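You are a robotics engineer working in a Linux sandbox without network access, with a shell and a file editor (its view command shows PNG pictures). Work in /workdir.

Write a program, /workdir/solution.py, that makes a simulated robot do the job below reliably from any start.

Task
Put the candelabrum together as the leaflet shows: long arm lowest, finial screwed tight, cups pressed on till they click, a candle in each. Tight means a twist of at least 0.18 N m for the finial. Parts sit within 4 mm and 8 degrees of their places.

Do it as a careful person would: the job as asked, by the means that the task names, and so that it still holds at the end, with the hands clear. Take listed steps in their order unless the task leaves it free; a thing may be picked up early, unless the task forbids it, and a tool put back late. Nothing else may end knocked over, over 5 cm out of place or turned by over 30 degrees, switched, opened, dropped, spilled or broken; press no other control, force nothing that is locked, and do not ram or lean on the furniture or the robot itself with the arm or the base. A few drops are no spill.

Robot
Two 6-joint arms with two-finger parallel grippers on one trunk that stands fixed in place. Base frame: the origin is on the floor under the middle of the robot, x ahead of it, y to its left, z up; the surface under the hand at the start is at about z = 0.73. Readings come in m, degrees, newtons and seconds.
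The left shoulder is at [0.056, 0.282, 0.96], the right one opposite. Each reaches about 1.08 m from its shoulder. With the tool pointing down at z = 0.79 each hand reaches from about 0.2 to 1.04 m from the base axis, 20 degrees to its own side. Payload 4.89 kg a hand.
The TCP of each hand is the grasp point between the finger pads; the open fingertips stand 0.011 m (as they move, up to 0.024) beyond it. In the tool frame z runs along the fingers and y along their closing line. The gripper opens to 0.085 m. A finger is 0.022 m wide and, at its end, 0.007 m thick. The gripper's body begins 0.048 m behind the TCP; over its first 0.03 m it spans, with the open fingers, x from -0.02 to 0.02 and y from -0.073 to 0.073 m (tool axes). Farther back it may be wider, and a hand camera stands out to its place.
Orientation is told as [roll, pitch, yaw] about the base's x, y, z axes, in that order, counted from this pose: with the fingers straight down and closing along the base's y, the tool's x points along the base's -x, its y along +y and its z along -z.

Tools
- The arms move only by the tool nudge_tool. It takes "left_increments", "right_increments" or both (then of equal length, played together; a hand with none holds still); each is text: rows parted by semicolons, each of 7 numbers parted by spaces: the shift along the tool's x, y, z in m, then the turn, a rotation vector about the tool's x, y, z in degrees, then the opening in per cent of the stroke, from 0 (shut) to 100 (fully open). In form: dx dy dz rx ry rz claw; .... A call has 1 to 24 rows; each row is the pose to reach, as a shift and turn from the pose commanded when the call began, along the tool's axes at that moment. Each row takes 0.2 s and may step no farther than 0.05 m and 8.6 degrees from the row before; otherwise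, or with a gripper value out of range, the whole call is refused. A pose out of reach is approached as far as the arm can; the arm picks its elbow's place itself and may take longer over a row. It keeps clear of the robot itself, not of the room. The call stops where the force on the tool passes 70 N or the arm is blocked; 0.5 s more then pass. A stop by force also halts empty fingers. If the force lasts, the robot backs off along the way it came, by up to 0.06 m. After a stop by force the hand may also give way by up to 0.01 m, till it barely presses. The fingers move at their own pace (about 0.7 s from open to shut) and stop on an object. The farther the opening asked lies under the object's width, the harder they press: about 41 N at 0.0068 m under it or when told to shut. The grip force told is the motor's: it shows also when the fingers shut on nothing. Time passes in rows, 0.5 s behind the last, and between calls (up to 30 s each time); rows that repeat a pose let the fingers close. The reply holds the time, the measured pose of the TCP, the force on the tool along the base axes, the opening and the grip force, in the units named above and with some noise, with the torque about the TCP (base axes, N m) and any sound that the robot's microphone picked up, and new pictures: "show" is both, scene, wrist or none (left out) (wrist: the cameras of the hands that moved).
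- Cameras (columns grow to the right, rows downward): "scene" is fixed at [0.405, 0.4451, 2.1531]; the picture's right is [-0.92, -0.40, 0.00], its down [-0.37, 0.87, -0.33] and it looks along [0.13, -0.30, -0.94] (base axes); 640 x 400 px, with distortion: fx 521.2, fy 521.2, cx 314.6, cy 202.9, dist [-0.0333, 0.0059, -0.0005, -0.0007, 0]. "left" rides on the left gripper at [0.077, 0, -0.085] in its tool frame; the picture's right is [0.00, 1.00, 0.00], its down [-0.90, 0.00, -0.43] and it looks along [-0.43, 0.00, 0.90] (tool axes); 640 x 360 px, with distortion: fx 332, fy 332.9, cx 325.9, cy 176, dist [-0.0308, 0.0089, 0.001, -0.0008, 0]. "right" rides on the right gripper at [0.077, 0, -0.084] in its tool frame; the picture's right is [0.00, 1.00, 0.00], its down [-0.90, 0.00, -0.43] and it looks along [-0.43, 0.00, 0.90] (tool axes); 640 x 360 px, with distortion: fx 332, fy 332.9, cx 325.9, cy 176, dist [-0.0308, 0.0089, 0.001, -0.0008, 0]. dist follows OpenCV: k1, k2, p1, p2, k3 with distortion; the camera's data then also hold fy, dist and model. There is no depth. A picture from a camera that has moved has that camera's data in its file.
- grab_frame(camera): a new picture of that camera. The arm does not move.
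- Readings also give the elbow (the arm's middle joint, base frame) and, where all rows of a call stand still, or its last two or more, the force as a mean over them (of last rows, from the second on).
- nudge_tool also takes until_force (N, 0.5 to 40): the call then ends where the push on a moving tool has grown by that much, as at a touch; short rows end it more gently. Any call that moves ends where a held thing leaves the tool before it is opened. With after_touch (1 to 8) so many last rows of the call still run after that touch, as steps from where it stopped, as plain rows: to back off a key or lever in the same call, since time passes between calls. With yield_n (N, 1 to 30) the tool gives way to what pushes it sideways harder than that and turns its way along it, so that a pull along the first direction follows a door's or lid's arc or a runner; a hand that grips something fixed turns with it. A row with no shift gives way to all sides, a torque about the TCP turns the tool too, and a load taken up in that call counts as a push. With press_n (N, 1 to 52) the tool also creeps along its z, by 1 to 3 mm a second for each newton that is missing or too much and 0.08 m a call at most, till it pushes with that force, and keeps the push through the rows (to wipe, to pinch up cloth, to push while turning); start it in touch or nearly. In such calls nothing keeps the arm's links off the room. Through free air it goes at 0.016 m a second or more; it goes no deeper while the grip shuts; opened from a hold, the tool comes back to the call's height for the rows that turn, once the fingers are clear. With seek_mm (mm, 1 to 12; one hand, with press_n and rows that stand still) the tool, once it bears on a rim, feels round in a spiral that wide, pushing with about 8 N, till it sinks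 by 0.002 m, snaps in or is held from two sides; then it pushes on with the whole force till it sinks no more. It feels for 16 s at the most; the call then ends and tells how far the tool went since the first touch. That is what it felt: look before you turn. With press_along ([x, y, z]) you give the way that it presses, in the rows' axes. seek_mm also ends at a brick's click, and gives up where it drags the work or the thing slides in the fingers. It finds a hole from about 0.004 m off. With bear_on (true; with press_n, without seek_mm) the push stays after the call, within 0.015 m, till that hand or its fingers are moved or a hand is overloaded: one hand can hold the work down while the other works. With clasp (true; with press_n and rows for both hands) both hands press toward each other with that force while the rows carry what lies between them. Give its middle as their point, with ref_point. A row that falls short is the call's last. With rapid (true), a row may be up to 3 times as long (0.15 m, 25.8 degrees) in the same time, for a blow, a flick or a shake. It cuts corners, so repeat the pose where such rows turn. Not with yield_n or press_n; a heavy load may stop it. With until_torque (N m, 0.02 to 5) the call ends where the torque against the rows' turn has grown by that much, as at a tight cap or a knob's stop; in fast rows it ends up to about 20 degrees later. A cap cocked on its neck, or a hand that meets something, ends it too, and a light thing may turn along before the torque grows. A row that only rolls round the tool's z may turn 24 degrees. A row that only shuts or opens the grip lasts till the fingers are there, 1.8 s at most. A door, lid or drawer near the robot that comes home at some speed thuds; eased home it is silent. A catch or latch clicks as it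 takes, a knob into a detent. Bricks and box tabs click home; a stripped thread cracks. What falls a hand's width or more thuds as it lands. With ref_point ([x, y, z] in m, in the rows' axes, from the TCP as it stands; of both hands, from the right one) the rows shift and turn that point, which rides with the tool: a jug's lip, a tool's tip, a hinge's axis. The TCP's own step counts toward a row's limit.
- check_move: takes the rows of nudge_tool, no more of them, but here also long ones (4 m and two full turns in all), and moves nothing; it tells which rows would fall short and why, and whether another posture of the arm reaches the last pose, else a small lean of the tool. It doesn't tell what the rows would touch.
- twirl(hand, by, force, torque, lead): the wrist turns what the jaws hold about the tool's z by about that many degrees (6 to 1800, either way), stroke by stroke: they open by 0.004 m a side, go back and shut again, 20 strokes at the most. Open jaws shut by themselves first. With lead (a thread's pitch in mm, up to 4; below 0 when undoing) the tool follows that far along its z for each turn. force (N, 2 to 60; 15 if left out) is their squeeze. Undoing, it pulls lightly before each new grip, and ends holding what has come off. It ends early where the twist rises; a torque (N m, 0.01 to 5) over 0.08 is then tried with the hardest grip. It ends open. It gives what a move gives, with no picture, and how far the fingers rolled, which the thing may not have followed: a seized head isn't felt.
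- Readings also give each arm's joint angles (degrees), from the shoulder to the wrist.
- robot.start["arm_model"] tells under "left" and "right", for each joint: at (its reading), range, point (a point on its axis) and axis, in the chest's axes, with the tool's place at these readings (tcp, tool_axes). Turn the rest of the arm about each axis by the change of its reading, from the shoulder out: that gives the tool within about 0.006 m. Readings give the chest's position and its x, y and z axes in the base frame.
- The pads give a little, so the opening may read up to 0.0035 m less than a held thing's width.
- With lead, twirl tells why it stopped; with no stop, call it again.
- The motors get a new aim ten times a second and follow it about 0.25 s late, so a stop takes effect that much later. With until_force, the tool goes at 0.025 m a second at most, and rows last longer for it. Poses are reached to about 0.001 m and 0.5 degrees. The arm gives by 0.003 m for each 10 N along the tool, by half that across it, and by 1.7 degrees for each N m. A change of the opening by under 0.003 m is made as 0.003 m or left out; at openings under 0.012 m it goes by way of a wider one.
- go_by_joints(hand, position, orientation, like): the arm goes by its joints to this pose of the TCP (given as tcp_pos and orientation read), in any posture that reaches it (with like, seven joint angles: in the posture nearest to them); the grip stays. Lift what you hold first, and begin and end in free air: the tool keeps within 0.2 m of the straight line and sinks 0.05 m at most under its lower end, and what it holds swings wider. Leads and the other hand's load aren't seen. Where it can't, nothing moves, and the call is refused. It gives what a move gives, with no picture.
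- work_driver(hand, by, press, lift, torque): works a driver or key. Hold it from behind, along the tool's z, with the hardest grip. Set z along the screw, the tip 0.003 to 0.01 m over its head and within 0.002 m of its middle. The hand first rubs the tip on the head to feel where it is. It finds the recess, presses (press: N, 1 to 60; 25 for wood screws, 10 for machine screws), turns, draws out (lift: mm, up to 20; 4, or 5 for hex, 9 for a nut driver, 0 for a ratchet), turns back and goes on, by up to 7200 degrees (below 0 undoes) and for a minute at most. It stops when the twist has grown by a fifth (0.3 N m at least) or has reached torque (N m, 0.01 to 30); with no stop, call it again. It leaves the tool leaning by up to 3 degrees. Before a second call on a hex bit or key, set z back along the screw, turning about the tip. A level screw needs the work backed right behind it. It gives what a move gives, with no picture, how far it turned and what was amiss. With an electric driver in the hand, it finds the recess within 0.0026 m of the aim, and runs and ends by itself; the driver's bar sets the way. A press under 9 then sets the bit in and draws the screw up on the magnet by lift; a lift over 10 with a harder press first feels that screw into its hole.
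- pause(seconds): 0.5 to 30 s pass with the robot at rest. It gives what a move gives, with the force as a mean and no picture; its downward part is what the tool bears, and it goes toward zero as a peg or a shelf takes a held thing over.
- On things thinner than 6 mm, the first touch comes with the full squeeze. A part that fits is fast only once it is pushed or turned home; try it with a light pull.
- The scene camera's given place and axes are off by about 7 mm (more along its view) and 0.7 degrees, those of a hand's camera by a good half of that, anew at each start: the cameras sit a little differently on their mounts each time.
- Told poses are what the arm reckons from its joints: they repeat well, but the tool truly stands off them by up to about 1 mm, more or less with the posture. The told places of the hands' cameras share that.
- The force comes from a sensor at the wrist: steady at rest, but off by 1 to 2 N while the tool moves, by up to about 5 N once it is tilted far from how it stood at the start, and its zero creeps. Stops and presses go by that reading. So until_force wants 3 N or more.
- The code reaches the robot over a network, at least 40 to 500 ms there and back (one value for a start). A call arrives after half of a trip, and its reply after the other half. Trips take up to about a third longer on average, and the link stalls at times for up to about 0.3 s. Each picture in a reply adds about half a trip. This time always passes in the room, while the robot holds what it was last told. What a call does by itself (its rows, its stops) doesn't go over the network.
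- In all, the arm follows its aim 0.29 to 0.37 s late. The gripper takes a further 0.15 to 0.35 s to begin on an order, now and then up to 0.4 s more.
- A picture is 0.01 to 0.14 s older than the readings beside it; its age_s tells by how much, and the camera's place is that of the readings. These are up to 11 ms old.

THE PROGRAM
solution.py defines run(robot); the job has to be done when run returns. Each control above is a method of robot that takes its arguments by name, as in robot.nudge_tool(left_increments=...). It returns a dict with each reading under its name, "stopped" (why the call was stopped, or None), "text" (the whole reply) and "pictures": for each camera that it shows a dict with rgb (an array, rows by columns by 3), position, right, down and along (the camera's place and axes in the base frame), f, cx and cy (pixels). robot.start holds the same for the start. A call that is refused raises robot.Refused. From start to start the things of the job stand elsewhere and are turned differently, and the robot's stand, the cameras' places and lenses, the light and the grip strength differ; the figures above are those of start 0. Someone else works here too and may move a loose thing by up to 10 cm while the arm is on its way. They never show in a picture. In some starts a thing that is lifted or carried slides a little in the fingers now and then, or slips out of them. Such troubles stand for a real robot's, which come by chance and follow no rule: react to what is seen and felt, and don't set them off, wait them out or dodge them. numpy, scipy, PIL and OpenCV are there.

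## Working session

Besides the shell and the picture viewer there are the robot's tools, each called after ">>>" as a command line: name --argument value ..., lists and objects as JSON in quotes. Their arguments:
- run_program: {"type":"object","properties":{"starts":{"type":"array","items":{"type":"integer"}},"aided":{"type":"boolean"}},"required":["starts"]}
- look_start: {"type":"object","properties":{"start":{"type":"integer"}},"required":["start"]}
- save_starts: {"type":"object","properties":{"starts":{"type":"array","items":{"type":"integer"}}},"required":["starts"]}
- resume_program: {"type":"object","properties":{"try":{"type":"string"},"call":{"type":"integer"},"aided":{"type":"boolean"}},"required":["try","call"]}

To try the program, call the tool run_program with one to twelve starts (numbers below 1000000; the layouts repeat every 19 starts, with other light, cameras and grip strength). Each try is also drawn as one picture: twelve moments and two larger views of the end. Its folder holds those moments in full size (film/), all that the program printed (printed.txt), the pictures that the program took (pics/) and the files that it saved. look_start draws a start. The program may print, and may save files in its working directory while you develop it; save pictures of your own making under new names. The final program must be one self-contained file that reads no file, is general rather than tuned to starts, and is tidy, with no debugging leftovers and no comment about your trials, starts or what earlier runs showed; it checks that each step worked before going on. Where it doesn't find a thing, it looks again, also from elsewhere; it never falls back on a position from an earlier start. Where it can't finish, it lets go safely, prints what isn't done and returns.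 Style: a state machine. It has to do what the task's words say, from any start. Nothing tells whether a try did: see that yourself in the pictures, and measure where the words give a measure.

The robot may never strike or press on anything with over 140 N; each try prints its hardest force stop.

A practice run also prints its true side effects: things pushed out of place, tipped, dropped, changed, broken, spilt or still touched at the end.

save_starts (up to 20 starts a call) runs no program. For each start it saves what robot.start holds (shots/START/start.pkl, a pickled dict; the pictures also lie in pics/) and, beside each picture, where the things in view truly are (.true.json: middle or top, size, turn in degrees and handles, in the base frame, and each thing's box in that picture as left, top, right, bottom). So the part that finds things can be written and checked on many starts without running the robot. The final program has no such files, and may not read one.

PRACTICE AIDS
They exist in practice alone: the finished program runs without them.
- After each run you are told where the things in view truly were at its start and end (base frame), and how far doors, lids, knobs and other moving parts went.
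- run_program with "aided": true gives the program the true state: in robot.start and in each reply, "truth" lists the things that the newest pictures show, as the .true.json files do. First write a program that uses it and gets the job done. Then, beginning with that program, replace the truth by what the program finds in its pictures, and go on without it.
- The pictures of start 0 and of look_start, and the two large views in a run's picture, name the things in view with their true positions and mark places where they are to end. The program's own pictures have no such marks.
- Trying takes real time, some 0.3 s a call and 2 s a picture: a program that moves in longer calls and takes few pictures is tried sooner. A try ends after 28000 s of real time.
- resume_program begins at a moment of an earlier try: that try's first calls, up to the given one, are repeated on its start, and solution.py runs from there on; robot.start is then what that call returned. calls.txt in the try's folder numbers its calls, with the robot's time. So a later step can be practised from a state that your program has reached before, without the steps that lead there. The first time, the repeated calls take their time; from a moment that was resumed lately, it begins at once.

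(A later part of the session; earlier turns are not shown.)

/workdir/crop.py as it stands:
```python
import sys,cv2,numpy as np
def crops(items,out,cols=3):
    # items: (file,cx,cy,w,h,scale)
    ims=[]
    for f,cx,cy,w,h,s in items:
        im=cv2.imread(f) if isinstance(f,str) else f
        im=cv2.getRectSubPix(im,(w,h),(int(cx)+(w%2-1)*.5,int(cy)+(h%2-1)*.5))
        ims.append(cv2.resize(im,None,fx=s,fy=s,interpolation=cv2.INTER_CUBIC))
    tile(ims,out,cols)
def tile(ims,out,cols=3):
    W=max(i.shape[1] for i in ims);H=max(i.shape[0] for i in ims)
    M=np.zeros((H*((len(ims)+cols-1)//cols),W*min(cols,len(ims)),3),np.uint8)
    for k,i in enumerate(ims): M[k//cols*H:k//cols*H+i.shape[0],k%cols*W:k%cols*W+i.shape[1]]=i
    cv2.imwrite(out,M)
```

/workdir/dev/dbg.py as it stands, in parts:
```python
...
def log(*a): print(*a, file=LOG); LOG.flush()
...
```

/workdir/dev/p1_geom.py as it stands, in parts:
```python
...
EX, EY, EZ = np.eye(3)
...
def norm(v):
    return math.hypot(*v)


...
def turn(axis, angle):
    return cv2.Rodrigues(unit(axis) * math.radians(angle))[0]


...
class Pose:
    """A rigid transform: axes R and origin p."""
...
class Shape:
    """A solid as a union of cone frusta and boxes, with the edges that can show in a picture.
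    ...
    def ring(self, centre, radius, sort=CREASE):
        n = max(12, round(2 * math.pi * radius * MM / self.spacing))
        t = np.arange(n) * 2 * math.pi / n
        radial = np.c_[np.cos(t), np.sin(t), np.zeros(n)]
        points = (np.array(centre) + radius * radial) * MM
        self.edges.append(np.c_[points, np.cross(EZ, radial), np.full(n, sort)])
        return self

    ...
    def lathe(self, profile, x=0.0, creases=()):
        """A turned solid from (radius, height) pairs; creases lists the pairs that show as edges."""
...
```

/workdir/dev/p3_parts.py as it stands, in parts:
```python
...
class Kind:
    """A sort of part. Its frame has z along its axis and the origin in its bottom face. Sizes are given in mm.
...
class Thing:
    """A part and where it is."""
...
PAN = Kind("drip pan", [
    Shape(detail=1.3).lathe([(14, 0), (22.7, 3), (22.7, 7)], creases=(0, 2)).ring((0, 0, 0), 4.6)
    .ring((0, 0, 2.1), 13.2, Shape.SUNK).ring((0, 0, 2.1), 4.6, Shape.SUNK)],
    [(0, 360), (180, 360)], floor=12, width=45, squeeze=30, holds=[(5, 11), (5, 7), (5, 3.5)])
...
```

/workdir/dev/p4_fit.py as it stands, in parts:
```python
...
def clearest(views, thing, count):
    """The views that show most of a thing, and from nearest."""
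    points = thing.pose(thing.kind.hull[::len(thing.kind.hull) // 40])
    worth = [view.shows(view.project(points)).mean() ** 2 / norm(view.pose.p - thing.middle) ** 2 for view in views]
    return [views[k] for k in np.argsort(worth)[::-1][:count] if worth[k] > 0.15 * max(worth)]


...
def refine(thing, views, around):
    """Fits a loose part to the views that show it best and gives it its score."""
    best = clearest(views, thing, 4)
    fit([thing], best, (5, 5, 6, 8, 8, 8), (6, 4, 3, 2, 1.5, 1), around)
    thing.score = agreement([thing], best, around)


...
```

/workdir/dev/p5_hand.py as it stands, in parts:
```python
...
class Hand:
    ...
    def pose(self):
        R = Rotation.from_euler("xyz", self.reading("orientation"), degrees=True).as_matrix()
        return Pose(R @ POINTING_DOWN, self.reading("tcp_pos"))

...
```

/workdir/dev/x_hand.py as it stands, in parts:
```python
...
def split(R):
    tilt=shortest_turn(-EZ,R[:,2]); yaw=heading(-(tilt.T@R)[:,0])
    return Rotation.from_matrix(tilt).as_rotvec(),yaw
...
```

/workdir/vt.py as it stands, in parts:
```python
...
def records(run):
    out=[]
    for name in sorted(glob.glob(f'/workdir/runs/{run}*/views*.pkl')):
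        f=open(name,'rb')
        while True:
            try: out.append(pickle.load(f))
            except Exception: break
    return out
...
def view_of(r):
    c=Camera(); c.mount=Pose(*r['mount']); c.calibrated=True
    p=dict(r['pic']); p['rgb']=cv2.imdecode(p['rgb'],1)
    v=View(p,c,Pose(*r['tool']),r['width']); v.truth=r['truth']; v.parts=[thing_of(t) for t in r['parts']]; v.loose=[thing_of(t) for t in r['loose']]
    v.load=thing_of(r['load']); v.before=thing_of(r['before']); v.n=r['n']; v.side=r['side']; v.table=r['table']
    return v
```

View /workdir/v/a.png

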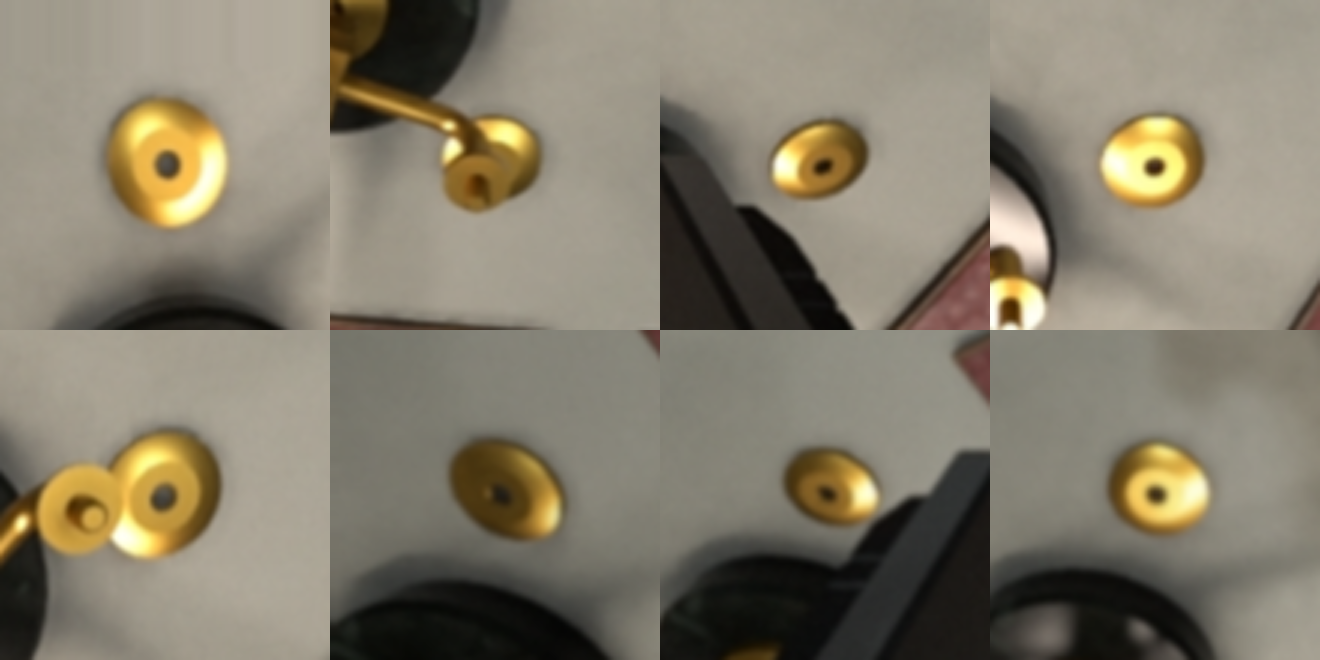

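```bash
cd /workdir && cat > a5.py <<'E'
from vt import *
import re
R=records('021_start229')
print({str(t) for r in R[84:] for t in r['truth'] if t['name']=='drip pan' and t['centre'][2]<.75})
cases=[]
V=[view_of(r) for r in R[-26:]]; c=np.array([.49,-.003,.7335]); f=Thing(PAN,Pose(turn(EY,180),c+EZ*.0035)); cases.append((clearest(V,f,5),f.pose,V[-1].parts))
for d in ('019_start200','019_start205','021_start212','021_start222','021_start224'):
    R=records(d); V=[view_of(r) for r in R[:18]]
    for v in V: v.camera=view_of([r for r in R if r['side']==v.side][-1]).camera
    t=[t for t in R[0]['truth'] if t['name']=='drip pan'][1]; p=Pose(p=np.array(t['centre'])-EZ*.0035)
    cases.append((clearest(V,Thing(PAN,p),4),p,[]))
    l=[l for l in open('runs/'+d+'/log.txt') if 'seen drip pan' in l][0]; n=int(l.split()[0][1:]); c=np.array([float(x) for x in re.search(r'\[(.*?)\]',l)[1].split()])/1000
    V=[view_of(R[k]) for k in (n-1,n)]; c=np.array(min((t['centre'] for t in V[1].truth if t['name']=='drip pan'),key=lambda p:norm(p-c)))
    cases.append((V,Pose(p=c-EZ*.0035),[]))
for z0 in (3,4,5,6):
    K=Kind('p',[Shape(detail=1.3).lathe([(14, 0), (22.7, z0), (22.7, 7)], creases=(0, 2)).ring((0, 0, 0), 4.6).ring((0, 0, 2.1), 13.2, Shape.SUNK).ring((0, 0, 2.1), 4.6, Shape.SUNK)])
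    out=[]
    for V,p,ar in cases:
        t=Thing(K,p); refine(t,V,ar); out.append('%.2f t%.0f z%.1f'%(t.score,t.tilt,(t.pose.p[2]-p.p[2])*1000))
    print(z0,' | '.join(out))
E
OMP_NUM_THREADS=1 python a5.py
```

```text
set()
3 0.77 t179 z-0.7 | 0.82 t3 z0.5 | 0.85 t4 z0.9 | 0.89 t2 z0.6 | 0.83 t7 z1.0 | 0.81 t1 z0.6 | 0.87 t1 z0.0 | 0.83 t3 z1.0 | 0.87 t1 z-0.4 | 0.86 t2 z0.4 | 0.85 t6 z0.7
4 0.77 t176 z0.3 | 0.84 t1 z0.4 | 0.88 t2 z0.6 | 0.89 t1 z0.4 | 0.85 t6 z0.9 | 0.83 t1 z0.5 | 0.89 t0 z0.2 | 0.85 t2 z0.8 | 0.89 t2 z-0.2 | 0.88 t1 z0.2 | 0.85 t4 z0.4
5 0.76 t175 z1.5 | 0.86 t0 z0.2 | 0.92 t1 z0.4 | 0.91 t1 z0.3 | 0.86 t4 z0.4 | 0.84 t1 z0.4 | 0.90 t0 z0.1 | 0.87 t2 z0.7 | 0.91 t2 z-0.0 | 0.89 t1 z0.1 | 0.88 t2 z0.0
6 0.77 t176 z2.6 | 0.86 t0 z0.0 | 0.93 t0 z0.4 | 0.92 t1 z0.3 | 0.89 t3 z0.2 | 0.85 t2 z0.2 | 0.91 t1 z0.1 | 0.88 t2 z0.6 | 0.94 t1 z-0.0 | 0.89 t1 z0.0 | 0.90 t2 z-0.0
```

```bash
cd /workdir && wc -l dev/*.py && cat build.sh && cat dev/p1_geom.py dev/p2_view.py
```

```text
    47 dev/base.py
    80 dev/dbg.py
    24 dev/e1.py
    28 dev/e10.py
    26 dev/e11.py
    13 dev/e12.py
    22 dev/e13.py
    32 dev/e2.py
    16 dev/e3.py
    21 dev/e4.py
     6 dev/e5.py
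    22 dev/e6.py
    19 dev/e7.py
    22 dev/e8.py
     6 dev/e9.py
   277 dev/p1_geom.py
   158 dev/p2_view.py
   144 dev/p3_parts.py
   260 dev/p4_fit.py
   242 dev/p5_hand.py
   365 dev/p6_plan.py
   508 dev/p7_job.py
    69 dev/x_hand.py
  2407 total
#!/bin/bash
cd /workdir; if [ "$1" = final ]; then cat dev/p[1-7]_*.py > solution.py; else cat dev/p[1-7]_*.py dev/dbg.py > solution.py; fi; python3 -m py_compile solution.py && wc -l solution.py
"""Puts the candelabrum together: long arm, short arm, finial, drip pans, cups, candles.

The parts are found and measured by laying their outlines on the pictures of the hand cameras. The job runs as a
state machine (see Job); a step that fails its check leads to a fresh look over the table and a new plan."""

import bisect
import collections
import enum
import functools
import itertools
import math
import operator

import cv2
import numpy as np
from scipy.ndimage import gaussian_filter1d
from scipy.spatial import cKDTree
from scipy.spatial.distance import cdist
from scipy.spatial.transform import Rotation

MM = 0.001
EX, EY, EZ = np.eye(3)
POINTING_DOWN = np.diag([-1.0, 1.0, -1.0])


# ---------------------------------------------------------------- geometry

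def norm(v):
    return math.hypot(*v)


def cross(a, b):
    return np.array([a[1] * b[2] - a[2] * b[1], a[2] * b[0] - a[0] * b[2], a[0] * b[1] - a[1] * b[0]])


def unit(v):
    v = np.asarray(v, float)
    return v / max(norm(v), 1e-12)


def flat(v):
    return np.array([v[0], v[1], 0.0])


def wrap(angle, period=360.0):
    return (angle + period / 2) % period - period / 2


def heading(v):
    return math.degrees(math.atan2(v[1], v[0]))


def toward(angle):
    return np.array([math.cos(math.radians(angle)), math.sin(math.radians(angle)), 0.0])


def angle_between(a, b):
    return math.degrees(math.atan2(norm(cross(a, b)), np.dot(a, b)))


def turn(axis, angle):
    return cv2.Rodrigues(unit(axis) * math.radians(angle))[0]


def shortest_turn(a, b):
    """The smallest rotation that takes direction a to direction b."""
    axis = cross(a, b)
    if norm(axis) < 1e-9:
        axis = axes_along(a)[:, 0]
    return turn(axis, angle_between(a, b))


def axes_along(z, x=None):
    """Right-handed axes with the given z and an x as near to the given one as can be."""
    z = unit(z)
    if x is None:
        x = EX if abs(z[0]) < 0.8 else EY
    x = unit(x - z * (z @ x))
    return np.column_stack([x, cross(z, x), z])


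def tool_axes(yaw, lean=0.0):
    """Axes of a tool that points down and leans about its closing line; a lean above zero raises the camera."""
    return turn(EZ, yaw) @ POINTING_DOWN @ turn(EY, lean)


def lattice(*ranges):
    """All combinations of the given coordinates, one point a row."""
    return np.stack(np.meshgrid(*ranges, indexing="ij"), -1).reshape(-1, len(ranges))


class Pose:
    """A rigid transform: axes R and origin p."""

    def __init__(self, R=None, p=(0, 0, 0)):
        self.R = np.eye(3) if R is None else np.array(R, float)
        self.p = np.array(p, float)

    def __matmul__(self, other):
        return Pose(self.R @ other.R, self.R @ other.p + self.p)

    def __call__(self, points):
        return np.asarray(points, float) @ self.R.T + self.p

    def inverse(self):
        return Pose(self.R.T, -self.R.T @ self.p)

    def shifted(self, by):
        return Pose(self.R, self.p + by)

    def raised(self, by):
        return self.shifted(EZ * by)

    def turned(self, R, about):
        return Pose(R @ self.R, R @ (self.p - about) + about)

    def stepped(self, step):
        """Moved by a shift and a rotation vector, both in its own axes."""
        return self @ Pose(cv2.Rodrigues(np.array(step[3:], float))[0], step[:3])

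    def step_to(self, other):
        d = self.inverse() @ other
        return np.r_[d.p, Rotation.from_matrix(d.R).as_rotvec()]

    x = property(lambda self: self.R[:, 0])
    y = property(lambda self: self.R[:, 1])
    z = property(lambda self: self.R[:, 2])


class Shape:
    """A solid as a union of cone frusta and boxes, with the edges that can show in a picture.

    It is built in millimetres and kept in metres. Detail is how much its inner edges count beside its outline."""

    SMOOTH, CREASE, SUNK = range(3)

    def __init__(self, colour="brass", spacing=1.0, detail=0.3):
        self.colour, self.spacing, self.detail = colour, spacing * MM, detail
        self.cones, self.boxes = [], []
        self.edges, self.limbs = [], []

    def ring(self, centre, radius, sort=CREASE):
        n = max(12, round(2 * math.pi * radius * MM / self.spacing))
        t = np.arange(n) * 2 * math.pi / n
        radial = np.c_[np.cos(t), np.sin(t), np.zeros(n)]
        points = (np.array(centre) + radius * radial) * MM
        self.edges.append(np.c_[points, np.cross(EZ, radial), np.full(n, sort)])
        return self

    def line(self, a, b):
        a, b = np.array(a) * MM, np.array(b) * MM
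        n = max(2, round(norm(b - a) / self.spacing))
        points = a + np.outer((np.arange(n) + 0.5) / n, b - a)
        self.edges.append(np.c_[points, np.tile(unit(b - a), (n, 1)), np.full(n, self.CREASE)])
        return self

    def square(self, half_x, half_y, z, centre=(0, 0)):
        corners = [(centre[0] + i * half_x, centre[1] + j * half_y, z)
                   for i, j in ((1, 1), (-1, 1), (-1, -1), (1, -1))]
        for k in range(4):
            self.line(corners[k - 1], corners[k])
        return self

    def cone(self, a, b, r0, r1):
        a, b = np.array(a) * MM, np.array(b) * MM
        length = norm(b - a)
        n = max(1, round(length / self.spacing))
        self.limbs.append(np.c_[np.full(n, len(self.cones)), (np.arange(n) + 0.5) / n * length])
        self.cones.append(np.r_[a, unit(b - a), length, r0 * MM, (r1 - r0) * MM / length])
        return self

    def lathe(self, profile, x=0.0, creases=()):
        """A turned solid from (radius, height) pairs; creases lists the pairs that show as edges."""
        for (r0, z0), (r1, z1) in zip(profile, profile[1:]):
            if z1 > z0:
                self.cone((x, 0, z0), (x, 0, z1), r0, r1)
        for k, (r, z) in enumerate(profile):
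            self.ring((x, 0, z), r, self.CREASE if k in creases else self.SMOOTH)
        return self

    def tube(self, path, radius):
        for a, b in zip(path, path[1:]):
            self.cone(a, b, radius, radius)
        return self

    def box(self, corner, opposite):
        low, high = np.minimum(corner, opposite), np.maximum(corner, opposite)
        self.boxes.append(np.array([low, high]) * MM)
        half, centre = (high - low) / 2, (high + low) / 2
        self.square(half[0], half[1], low[2], centre).square(half[0], half[1], high[2], centre)
        for x, y in itertools.product((low[0], high[0]), (low[1], high[1])):
            self.line((x, y, low[2]), (x, y, high[2]))
        return self

    def done(self):
        self.cones = np.array(self.cones).reshape(-1, 9)
        self.boxes = np.array(self.boxes).reshape(-1, 2, 3)
        self.edges = np.vstack(self.edges)
        self.limbs = np.vstack(self.limbs) if self.limbs else np.zeros((0, 2))
        self.corners = np.array([lattice(*box.T) for box in self.boxes]).reshape(-1, 8, 3)
        self.hull = np.vstack([self.edges[:, :3], *self.corners])
        self.low, self.high = self.hull.min(0), self.hull.max(0)
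        return self

    def distance(self, points):
        """About how far each point lies outside the solid; zero inside it."""
        nearest = np.full(len(points), np.inf)
        for cone in self.cones:
            o, (length, r0, slope) = points - cone[:3], cone[6:]
            along = o @ cone[3:6]
            within = np.clip(along, 0, length)
            radial = np.sqrt(np.abs((o * o).sum(1) - along * along)) - r0 - slope * within
            nearest = np.minimum(nearest, np.hypot(np.maximum(radial, 0), along - within))
        for low, high in self.boxes:
            outside = np.maximum(np.abs(points - (low + high) / 2) - (high - low) / 2, 0)
            nearest = np.minimum(nearest, np.sqrt(np.einsum("ij,ij->i", outside, outside)))
        return nearest

    def entry(self, eye, rays):
        """How far along each unit ray from the eye the solid begins; inf where it misses."""
        nearest = np.full(len(rays), np.inf)
        with np.errstate(all="ignore"):
            if len(self.cones):
                base, axis = self.cones[:, :3], self.cones[:, 3:6]
                length, r0, slope = self.cones[:, 6:].T
                o = eye - base
                oz, dz = (o * axis).sum(1), rays @ axis.T
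                ra, rb = r0 + slope * oz, slope * dz
                a = 1 - dz * dz - rb * rb
                b = rays @ o.T - oz * dz - ra * rb
                c = (o * o).sum(1) - oz * oz - ra * ra
                ends = -oz / dz, (length - oz) / dz
                t0, t1 = np.minimum(*ends), np.maximum(*ends)
                wall = (-b - np.sqrt(b * b - a * c)) / a
                t = np.where((a * t0 + 2 * b) * t0 + c <= 0, t0,
                             np.where((wall >= t0) & (wall <= t1), wall, np.inf))
                nearest = np.where(t > 0, t, np.inf).min(1)
            for low, high in self.boxes:
                ends = (low - eye) / rays, (high - eye) / rays
                t0, t1 = np.minimum(*ends).max(1), np.maximum(*ends).min(1)
                nearest = np.minimum(nearest, np.where((t0 <= t1) & (t0 > 0), t0, np.inf))
        return nearest

    def edges_from(self, eye):
        """Rows of point, tangent and sort: the fixed edges and the limbs of the cones."""
        cone, s = self.cones[self.limbs[:, 0].astype(int)], self.limbs[:, 1:]
        base, axis, r0, slope = cone[:, :3], cone[:, 3:6], cone[:, 7:8], cone[:, 8:9]
        o = eye - base
        oz = (o * axis).sum(1, keepdims=True)
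        u = o - oz * axis
        rho = np.linalg.norm(u, axis=1, keepdims=True) + 1e-9
        cos = (r0 + slope * oz) / rho
        real = np.abs(cos[:, 0]) < 1
        rows = [self.edges]
        for side in (-1, 1):
            radial = (cos * u + side * np.sqrt(np.abs(1 - cos * cos)) * np.cross(axis, u)) / rho
            points = base + s * axis + (r0 + slope * s) * radial
            rows.append(np.c_[points, axis + slope * radial, np.full(len(s), self.SMOOTH)][real])
        return np.vstack(rows)

    def seen_from(self, eye, stride=1):
        """The edge points that show from the eye, the way across each, and which are on the outline."""
        rows = self.edges_from(eye)[::stride]
        points, sort = rows[:, :3], rows[:, 6]
        depth = np.linalg.norm(points - eye, axis=1)
        sight = (points - eye) / depth[:, None]
        across = np.cross(sight, rows[:, 3:6])
        size = np.linalg.norm(across, axis=1)
        across /= size[:, None] + 1e-9
        slant = across * (0.08 * MM / depth[:, None])
        one, other = self.entry(eye, sight + slant), self.entry(eye, sight - slant)
        outline = np.isfinite(one) != np.isfinite(other)
        across[np.isfinite(one)] *= -1
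        crease = (sort == self.CREASE) & (np.maximum(one, other) > depth - 0.4 * MM)
        sunk = (sort == self.SUNK) & (sight[:, 2] < -0.65)
        keep = (outline | crease | sunk) & (size > 0.2)
        return points[keep], across[keep], outline[keep]


# ---------------------------------------------------------------- pictures

def ramp(values, low, high):
    return np.clip((values - low) / (high - low), 0, 1).astype(np.float32)


def sample(image, pixels):
    """Bilinear samples of an image at an array of (column, row) pairs."""
    pixels = np.asarray(pixels, np.float32)
    count = pixels.size // 2
    width = 256 + count // 16384
    grid = np.zeros((count // width + 1, width, 2), np.float32)
    grid.reshape(-1, 2)[:count] = pixels.reshape(-1, 2)
    out = cv2.remap(image, grid, None, cv2.INTER_LINEAR, borderMode=cv2.BORDER_REPLICATE)
    return out.reshape((-1,) + image.shape[2:])[:count].reshape(pixels.shape[:-1] + image.shape[2:])


class Camera:
    """A hand's camera. Its mount is the correction to the place that the robot tells."""

    def __init__(self):
        self.mount = Pose()
        self.calibrated = False


class View:
    """One undistorted picture of a hand's camera, with the tool's pose and opening at the time."""

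    def __init__(self, picture, camera, tool, opening):
        self.camera, self.tool, self.opening = camera, tool, opening
        u, _, vt = np.linalg.svd(np.column_stack([picture[k] for k in ("right", "down", "along")]))
        self.told = Pose(u @ vt, picture["position"])
        self.K = np.array([[picture["f"], 0, picture["cx"]],
                           [0, picture.get("fy", picture["f"]), picture["cy"]], [0, 0, 1.0]])
        raw = np.asarray(picture["rgb"], np.float32)
        self.size = raw.shape[1::-1]
        lens = np.array(picture.get("dist", np.zeros(5)), float)
        grid = cv2.initUndistortRectifyMap(self.K, lens, None, self.K, self.size, cv2.CV_32FC1)
        straight = cv2.remap(raw, *grid, cv2.INTER_CUBIC, borderMode=cv2.BORDER_REPLICATE)
        self.rgb = cv2.GaussianBlur(straight, (0, 0), 0.6)
        self.maps = {name: np.round(255 * like).astype(np.uint8) for name, like in self.materials().items()}
        self.least_drop = 0.0
        self.mask_fingers()

    @property
    def pose(self):
        return self.told @ self.camera.mount

    def mask_fingers(self):
        """Marks where the picture shows the room: neither the fingers nor the border."""
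        fingers = np.zeros(self.size[::-1], np.uint8)
        for corners in gripper_shape(round(self.opening / MM)).corners[:10]:
            outline = cv2.convexHull(np.round(self.project(self.tool(corners))).astype(np.int32))
            cv2.fillConvexPoly(fingers, outline, 1)
        margin = 5 if self.camera.calibrated else 45
        self.free = 1 - cv2.dilate(fingers, np.ones((margin, margin), np.uint8)).astype(np.float32)
        self.free[[0, 1, -2, -1]] = self.free[:, [0, 1, -2, -1]] = 0

    def mask_load(self, thing):
        """Marks the part in the fingers as hiding the room."""
        points = thing.cloud
        radii = 4 * MM * self.K[0, 0] / np.linalg.norm(points - self.pose.p, axis=1)
        for (u, v), radius in zip(self.project(points), radii):
            cv2.circle(self.free, (round(u), round(v)), round(radius), 0, -1)

    def materials(self):
        """Maps from 0 to 1 of how much each pixel looks like each material."""
        some = self.rgb.reshape(-1, 3)[::11]
        top, low = some.max(1), some.min(1)
        grey = some[(top > 50) & (top < 230) & (top - low < 0.3 * top)]
        if len(grey) < 50:
            grey = np.full((1, 3), 120.0)
        white = np.median(grey / grey[:, 1:2], axis=0)
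        r, g, b = cv2.split((self.rgb / white).astype(np.float32))
        yellow, red = (g - b) / (g + b + 8), (r - g) / (r + g + 8)
        light = g / float(np.median(grey[:, 1]))
        glare = ramp(self.rgb[..., :2].min(2), 215, 245)
        soft = cv2.GaussianBlur(yellow, (0, 0), 0.8)
        brass = np.maximum(ramp(yellow, 0.10, 0.36) * ramp(yellow - red, -0.05, 0.1), glare)
        table = ramp(-np.abs(soft), -0.08, -0.05) * ramp(-np.abs(red), -0.09, -0.06) * ramp(light, 0.35, 0.5)
        plain = table * (cv2.dilate(brass, np.ones((21, 21), np.uint8)) < 0.5)
        lit, share = (cv2.blur(layer, (91, 91)) for layer in (plain * light, plain))
        shine = ramp(light * (share + 0.02) / (lit + 0.02), 1.2, 1.45)
        return {"brass": brass, "table": table, "brass or shine": np.maximum(brass, shine),
                "black": 1 - ramp(light, 0.25, 0.85),
                "wax": ramp(soft * np.clip(light, 1, 1.6), 0.022, 0.062) * ramp(-soft, -0.26, -0.17)
                * ramp(-red, -0.15, -0.08) * ramp(light, 0.3, 0.5),
                "felt": ramp(red - yellow, 0.08, 0.16)}

    def project(self, points):
        q = self.pose.inverse()(points)
        xy = np.clip(q[..., :2] / np.maximum(q[..., 2:], 1e-3), -3, 3)
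        return xy * self.K.diagonal()[:2] + self.K[:2, 2]

    def rays(self, pixels):
        xy = (np.asarray(pixels, float) - self.K[:2, 2]) / self.K.diagonal()[:2]
        d = np.concatenate([xy, np.ones(xy.shape[:-1] + (1,))], -1) @ self.pose.R.T
        return d / np.linalg.norm(d, axis=-1, keepdims=True)

    def likeness(self, material, pixels):
        return sample(self.maps[material], pixels) / 255

    def shows(self, pixels):
        return sample(self.free, pixels) > 0.99


class Contour:
    """The edge points of a shape that a view shows, with their pixels and outward normals."""

    def __init__(self, shape, pose, view, others=(), on_fingers=False):
        self.shape, self.view = shape, view
        eye = view.pose.p
        self.scale = view.K[0, 0] / norm(eye - pose((shape.low + shape.high) / 2))
        stride = max(1, round(2.5 / (self.scale * shape.spacing)))
        points, across, outline = shape.seen_from(pose.inverse()(eye), stride)
        points, across = pose(points), across @ pose.R.T
        pixels = view.project(points)
        keep = view.shows(pixels) | on_fingers
        depth = np.linalg.norm(points - eye, axis=1)
        beside = points + across * MM - eye
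        beside /= np.linalg.norm(beside, axis=1, keepdims=True)
        for other, place in others:
            line = place((other.low + other.high) / 2) - eye
            near = keep & (np.linalg.norm(np.cross(beside, line), axis=1) < norm(other.high - other.low) / 2)
            if near.any():
                hit = other.entry(place.inverse()(eye), beside[near] @ place.R)
                keep[near] &= hit > depth[near] - 3 * MM
                outline[near] &= np.isinf(hit) | (other.colour != shape.colour)
        self.points, self.pixels, self.outline = points[keep], pixels[keep], outline[keep]
        normals = view.project(self.points + across[keep] * 1e-4) - self.pixels
        self.normals = normals / (np.linalg.norm(normals, axis=1, keepdims=True) + 1e-12)

    def measure(self, span, view=None):
        """How far along each normal the picture's edge lies (pixels), and how much to trust it."""
        view = view or self.view
        steps = np.arange(-round(2 * span) - 5, round(2 * span) + 6) / 2
        line = self.pixels[:, None] + steps[:, None] * self.normals[:, None]
        rgb = sample(view.rgb, line)
        slope = np.linalg.norm(rgb[:, 6:-4] - rgb[:, 4:-6], axis=2)
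        like = view.likeness(self.shape.colour.replace("brass", "brass or shine"), line)
        drop = np.clip((like[:, 2:-8] - like[:, 10:] + like[:, :-10] - like[:, 9:-1]) / 2, view.least_drop, 1)
        strength = slope / (slope + 12) * np.where(self.outline[:, None], drop, 0.4)
        offsets = steps[5:-5]
        strength[:, [0, -1]] = 0
        strength[:, 1:-1] *= (slope[:, 1:-1] >= slope[:, :-2]) & (slope[:, 1:-1] > slope[:, 2:])
        best = np.clip((strength * np.exp(-0.5 * (offsets / span) ** 2)).argmax(1), 1, len(offsets) - 2)
        rows = np.arange(len(best))
        a, b, c = (slope[rows, best + k] for k in (-1, 0, 1))
        found = offsets[best] + np.clip(0.25 * (c - a) / np.maximum(2 * b - a - c, 1e-6), -0.25, 0.25)
        return found, np.where(strength[rows, best] > 0.08, strength[rows, best], 0)

    def sensitivity(self):
        """How each offset changes with a shift of its point, in the camera's axes; and the points there."""
        q = self.view.pose.inverse()(self.points)
        g = self.normals * self.view.K.diagonal()[:2] / q[:, 2:]
        return np.c_[g, -(g * q[:, :2]).sum(1) / q[:, 2]], q
```

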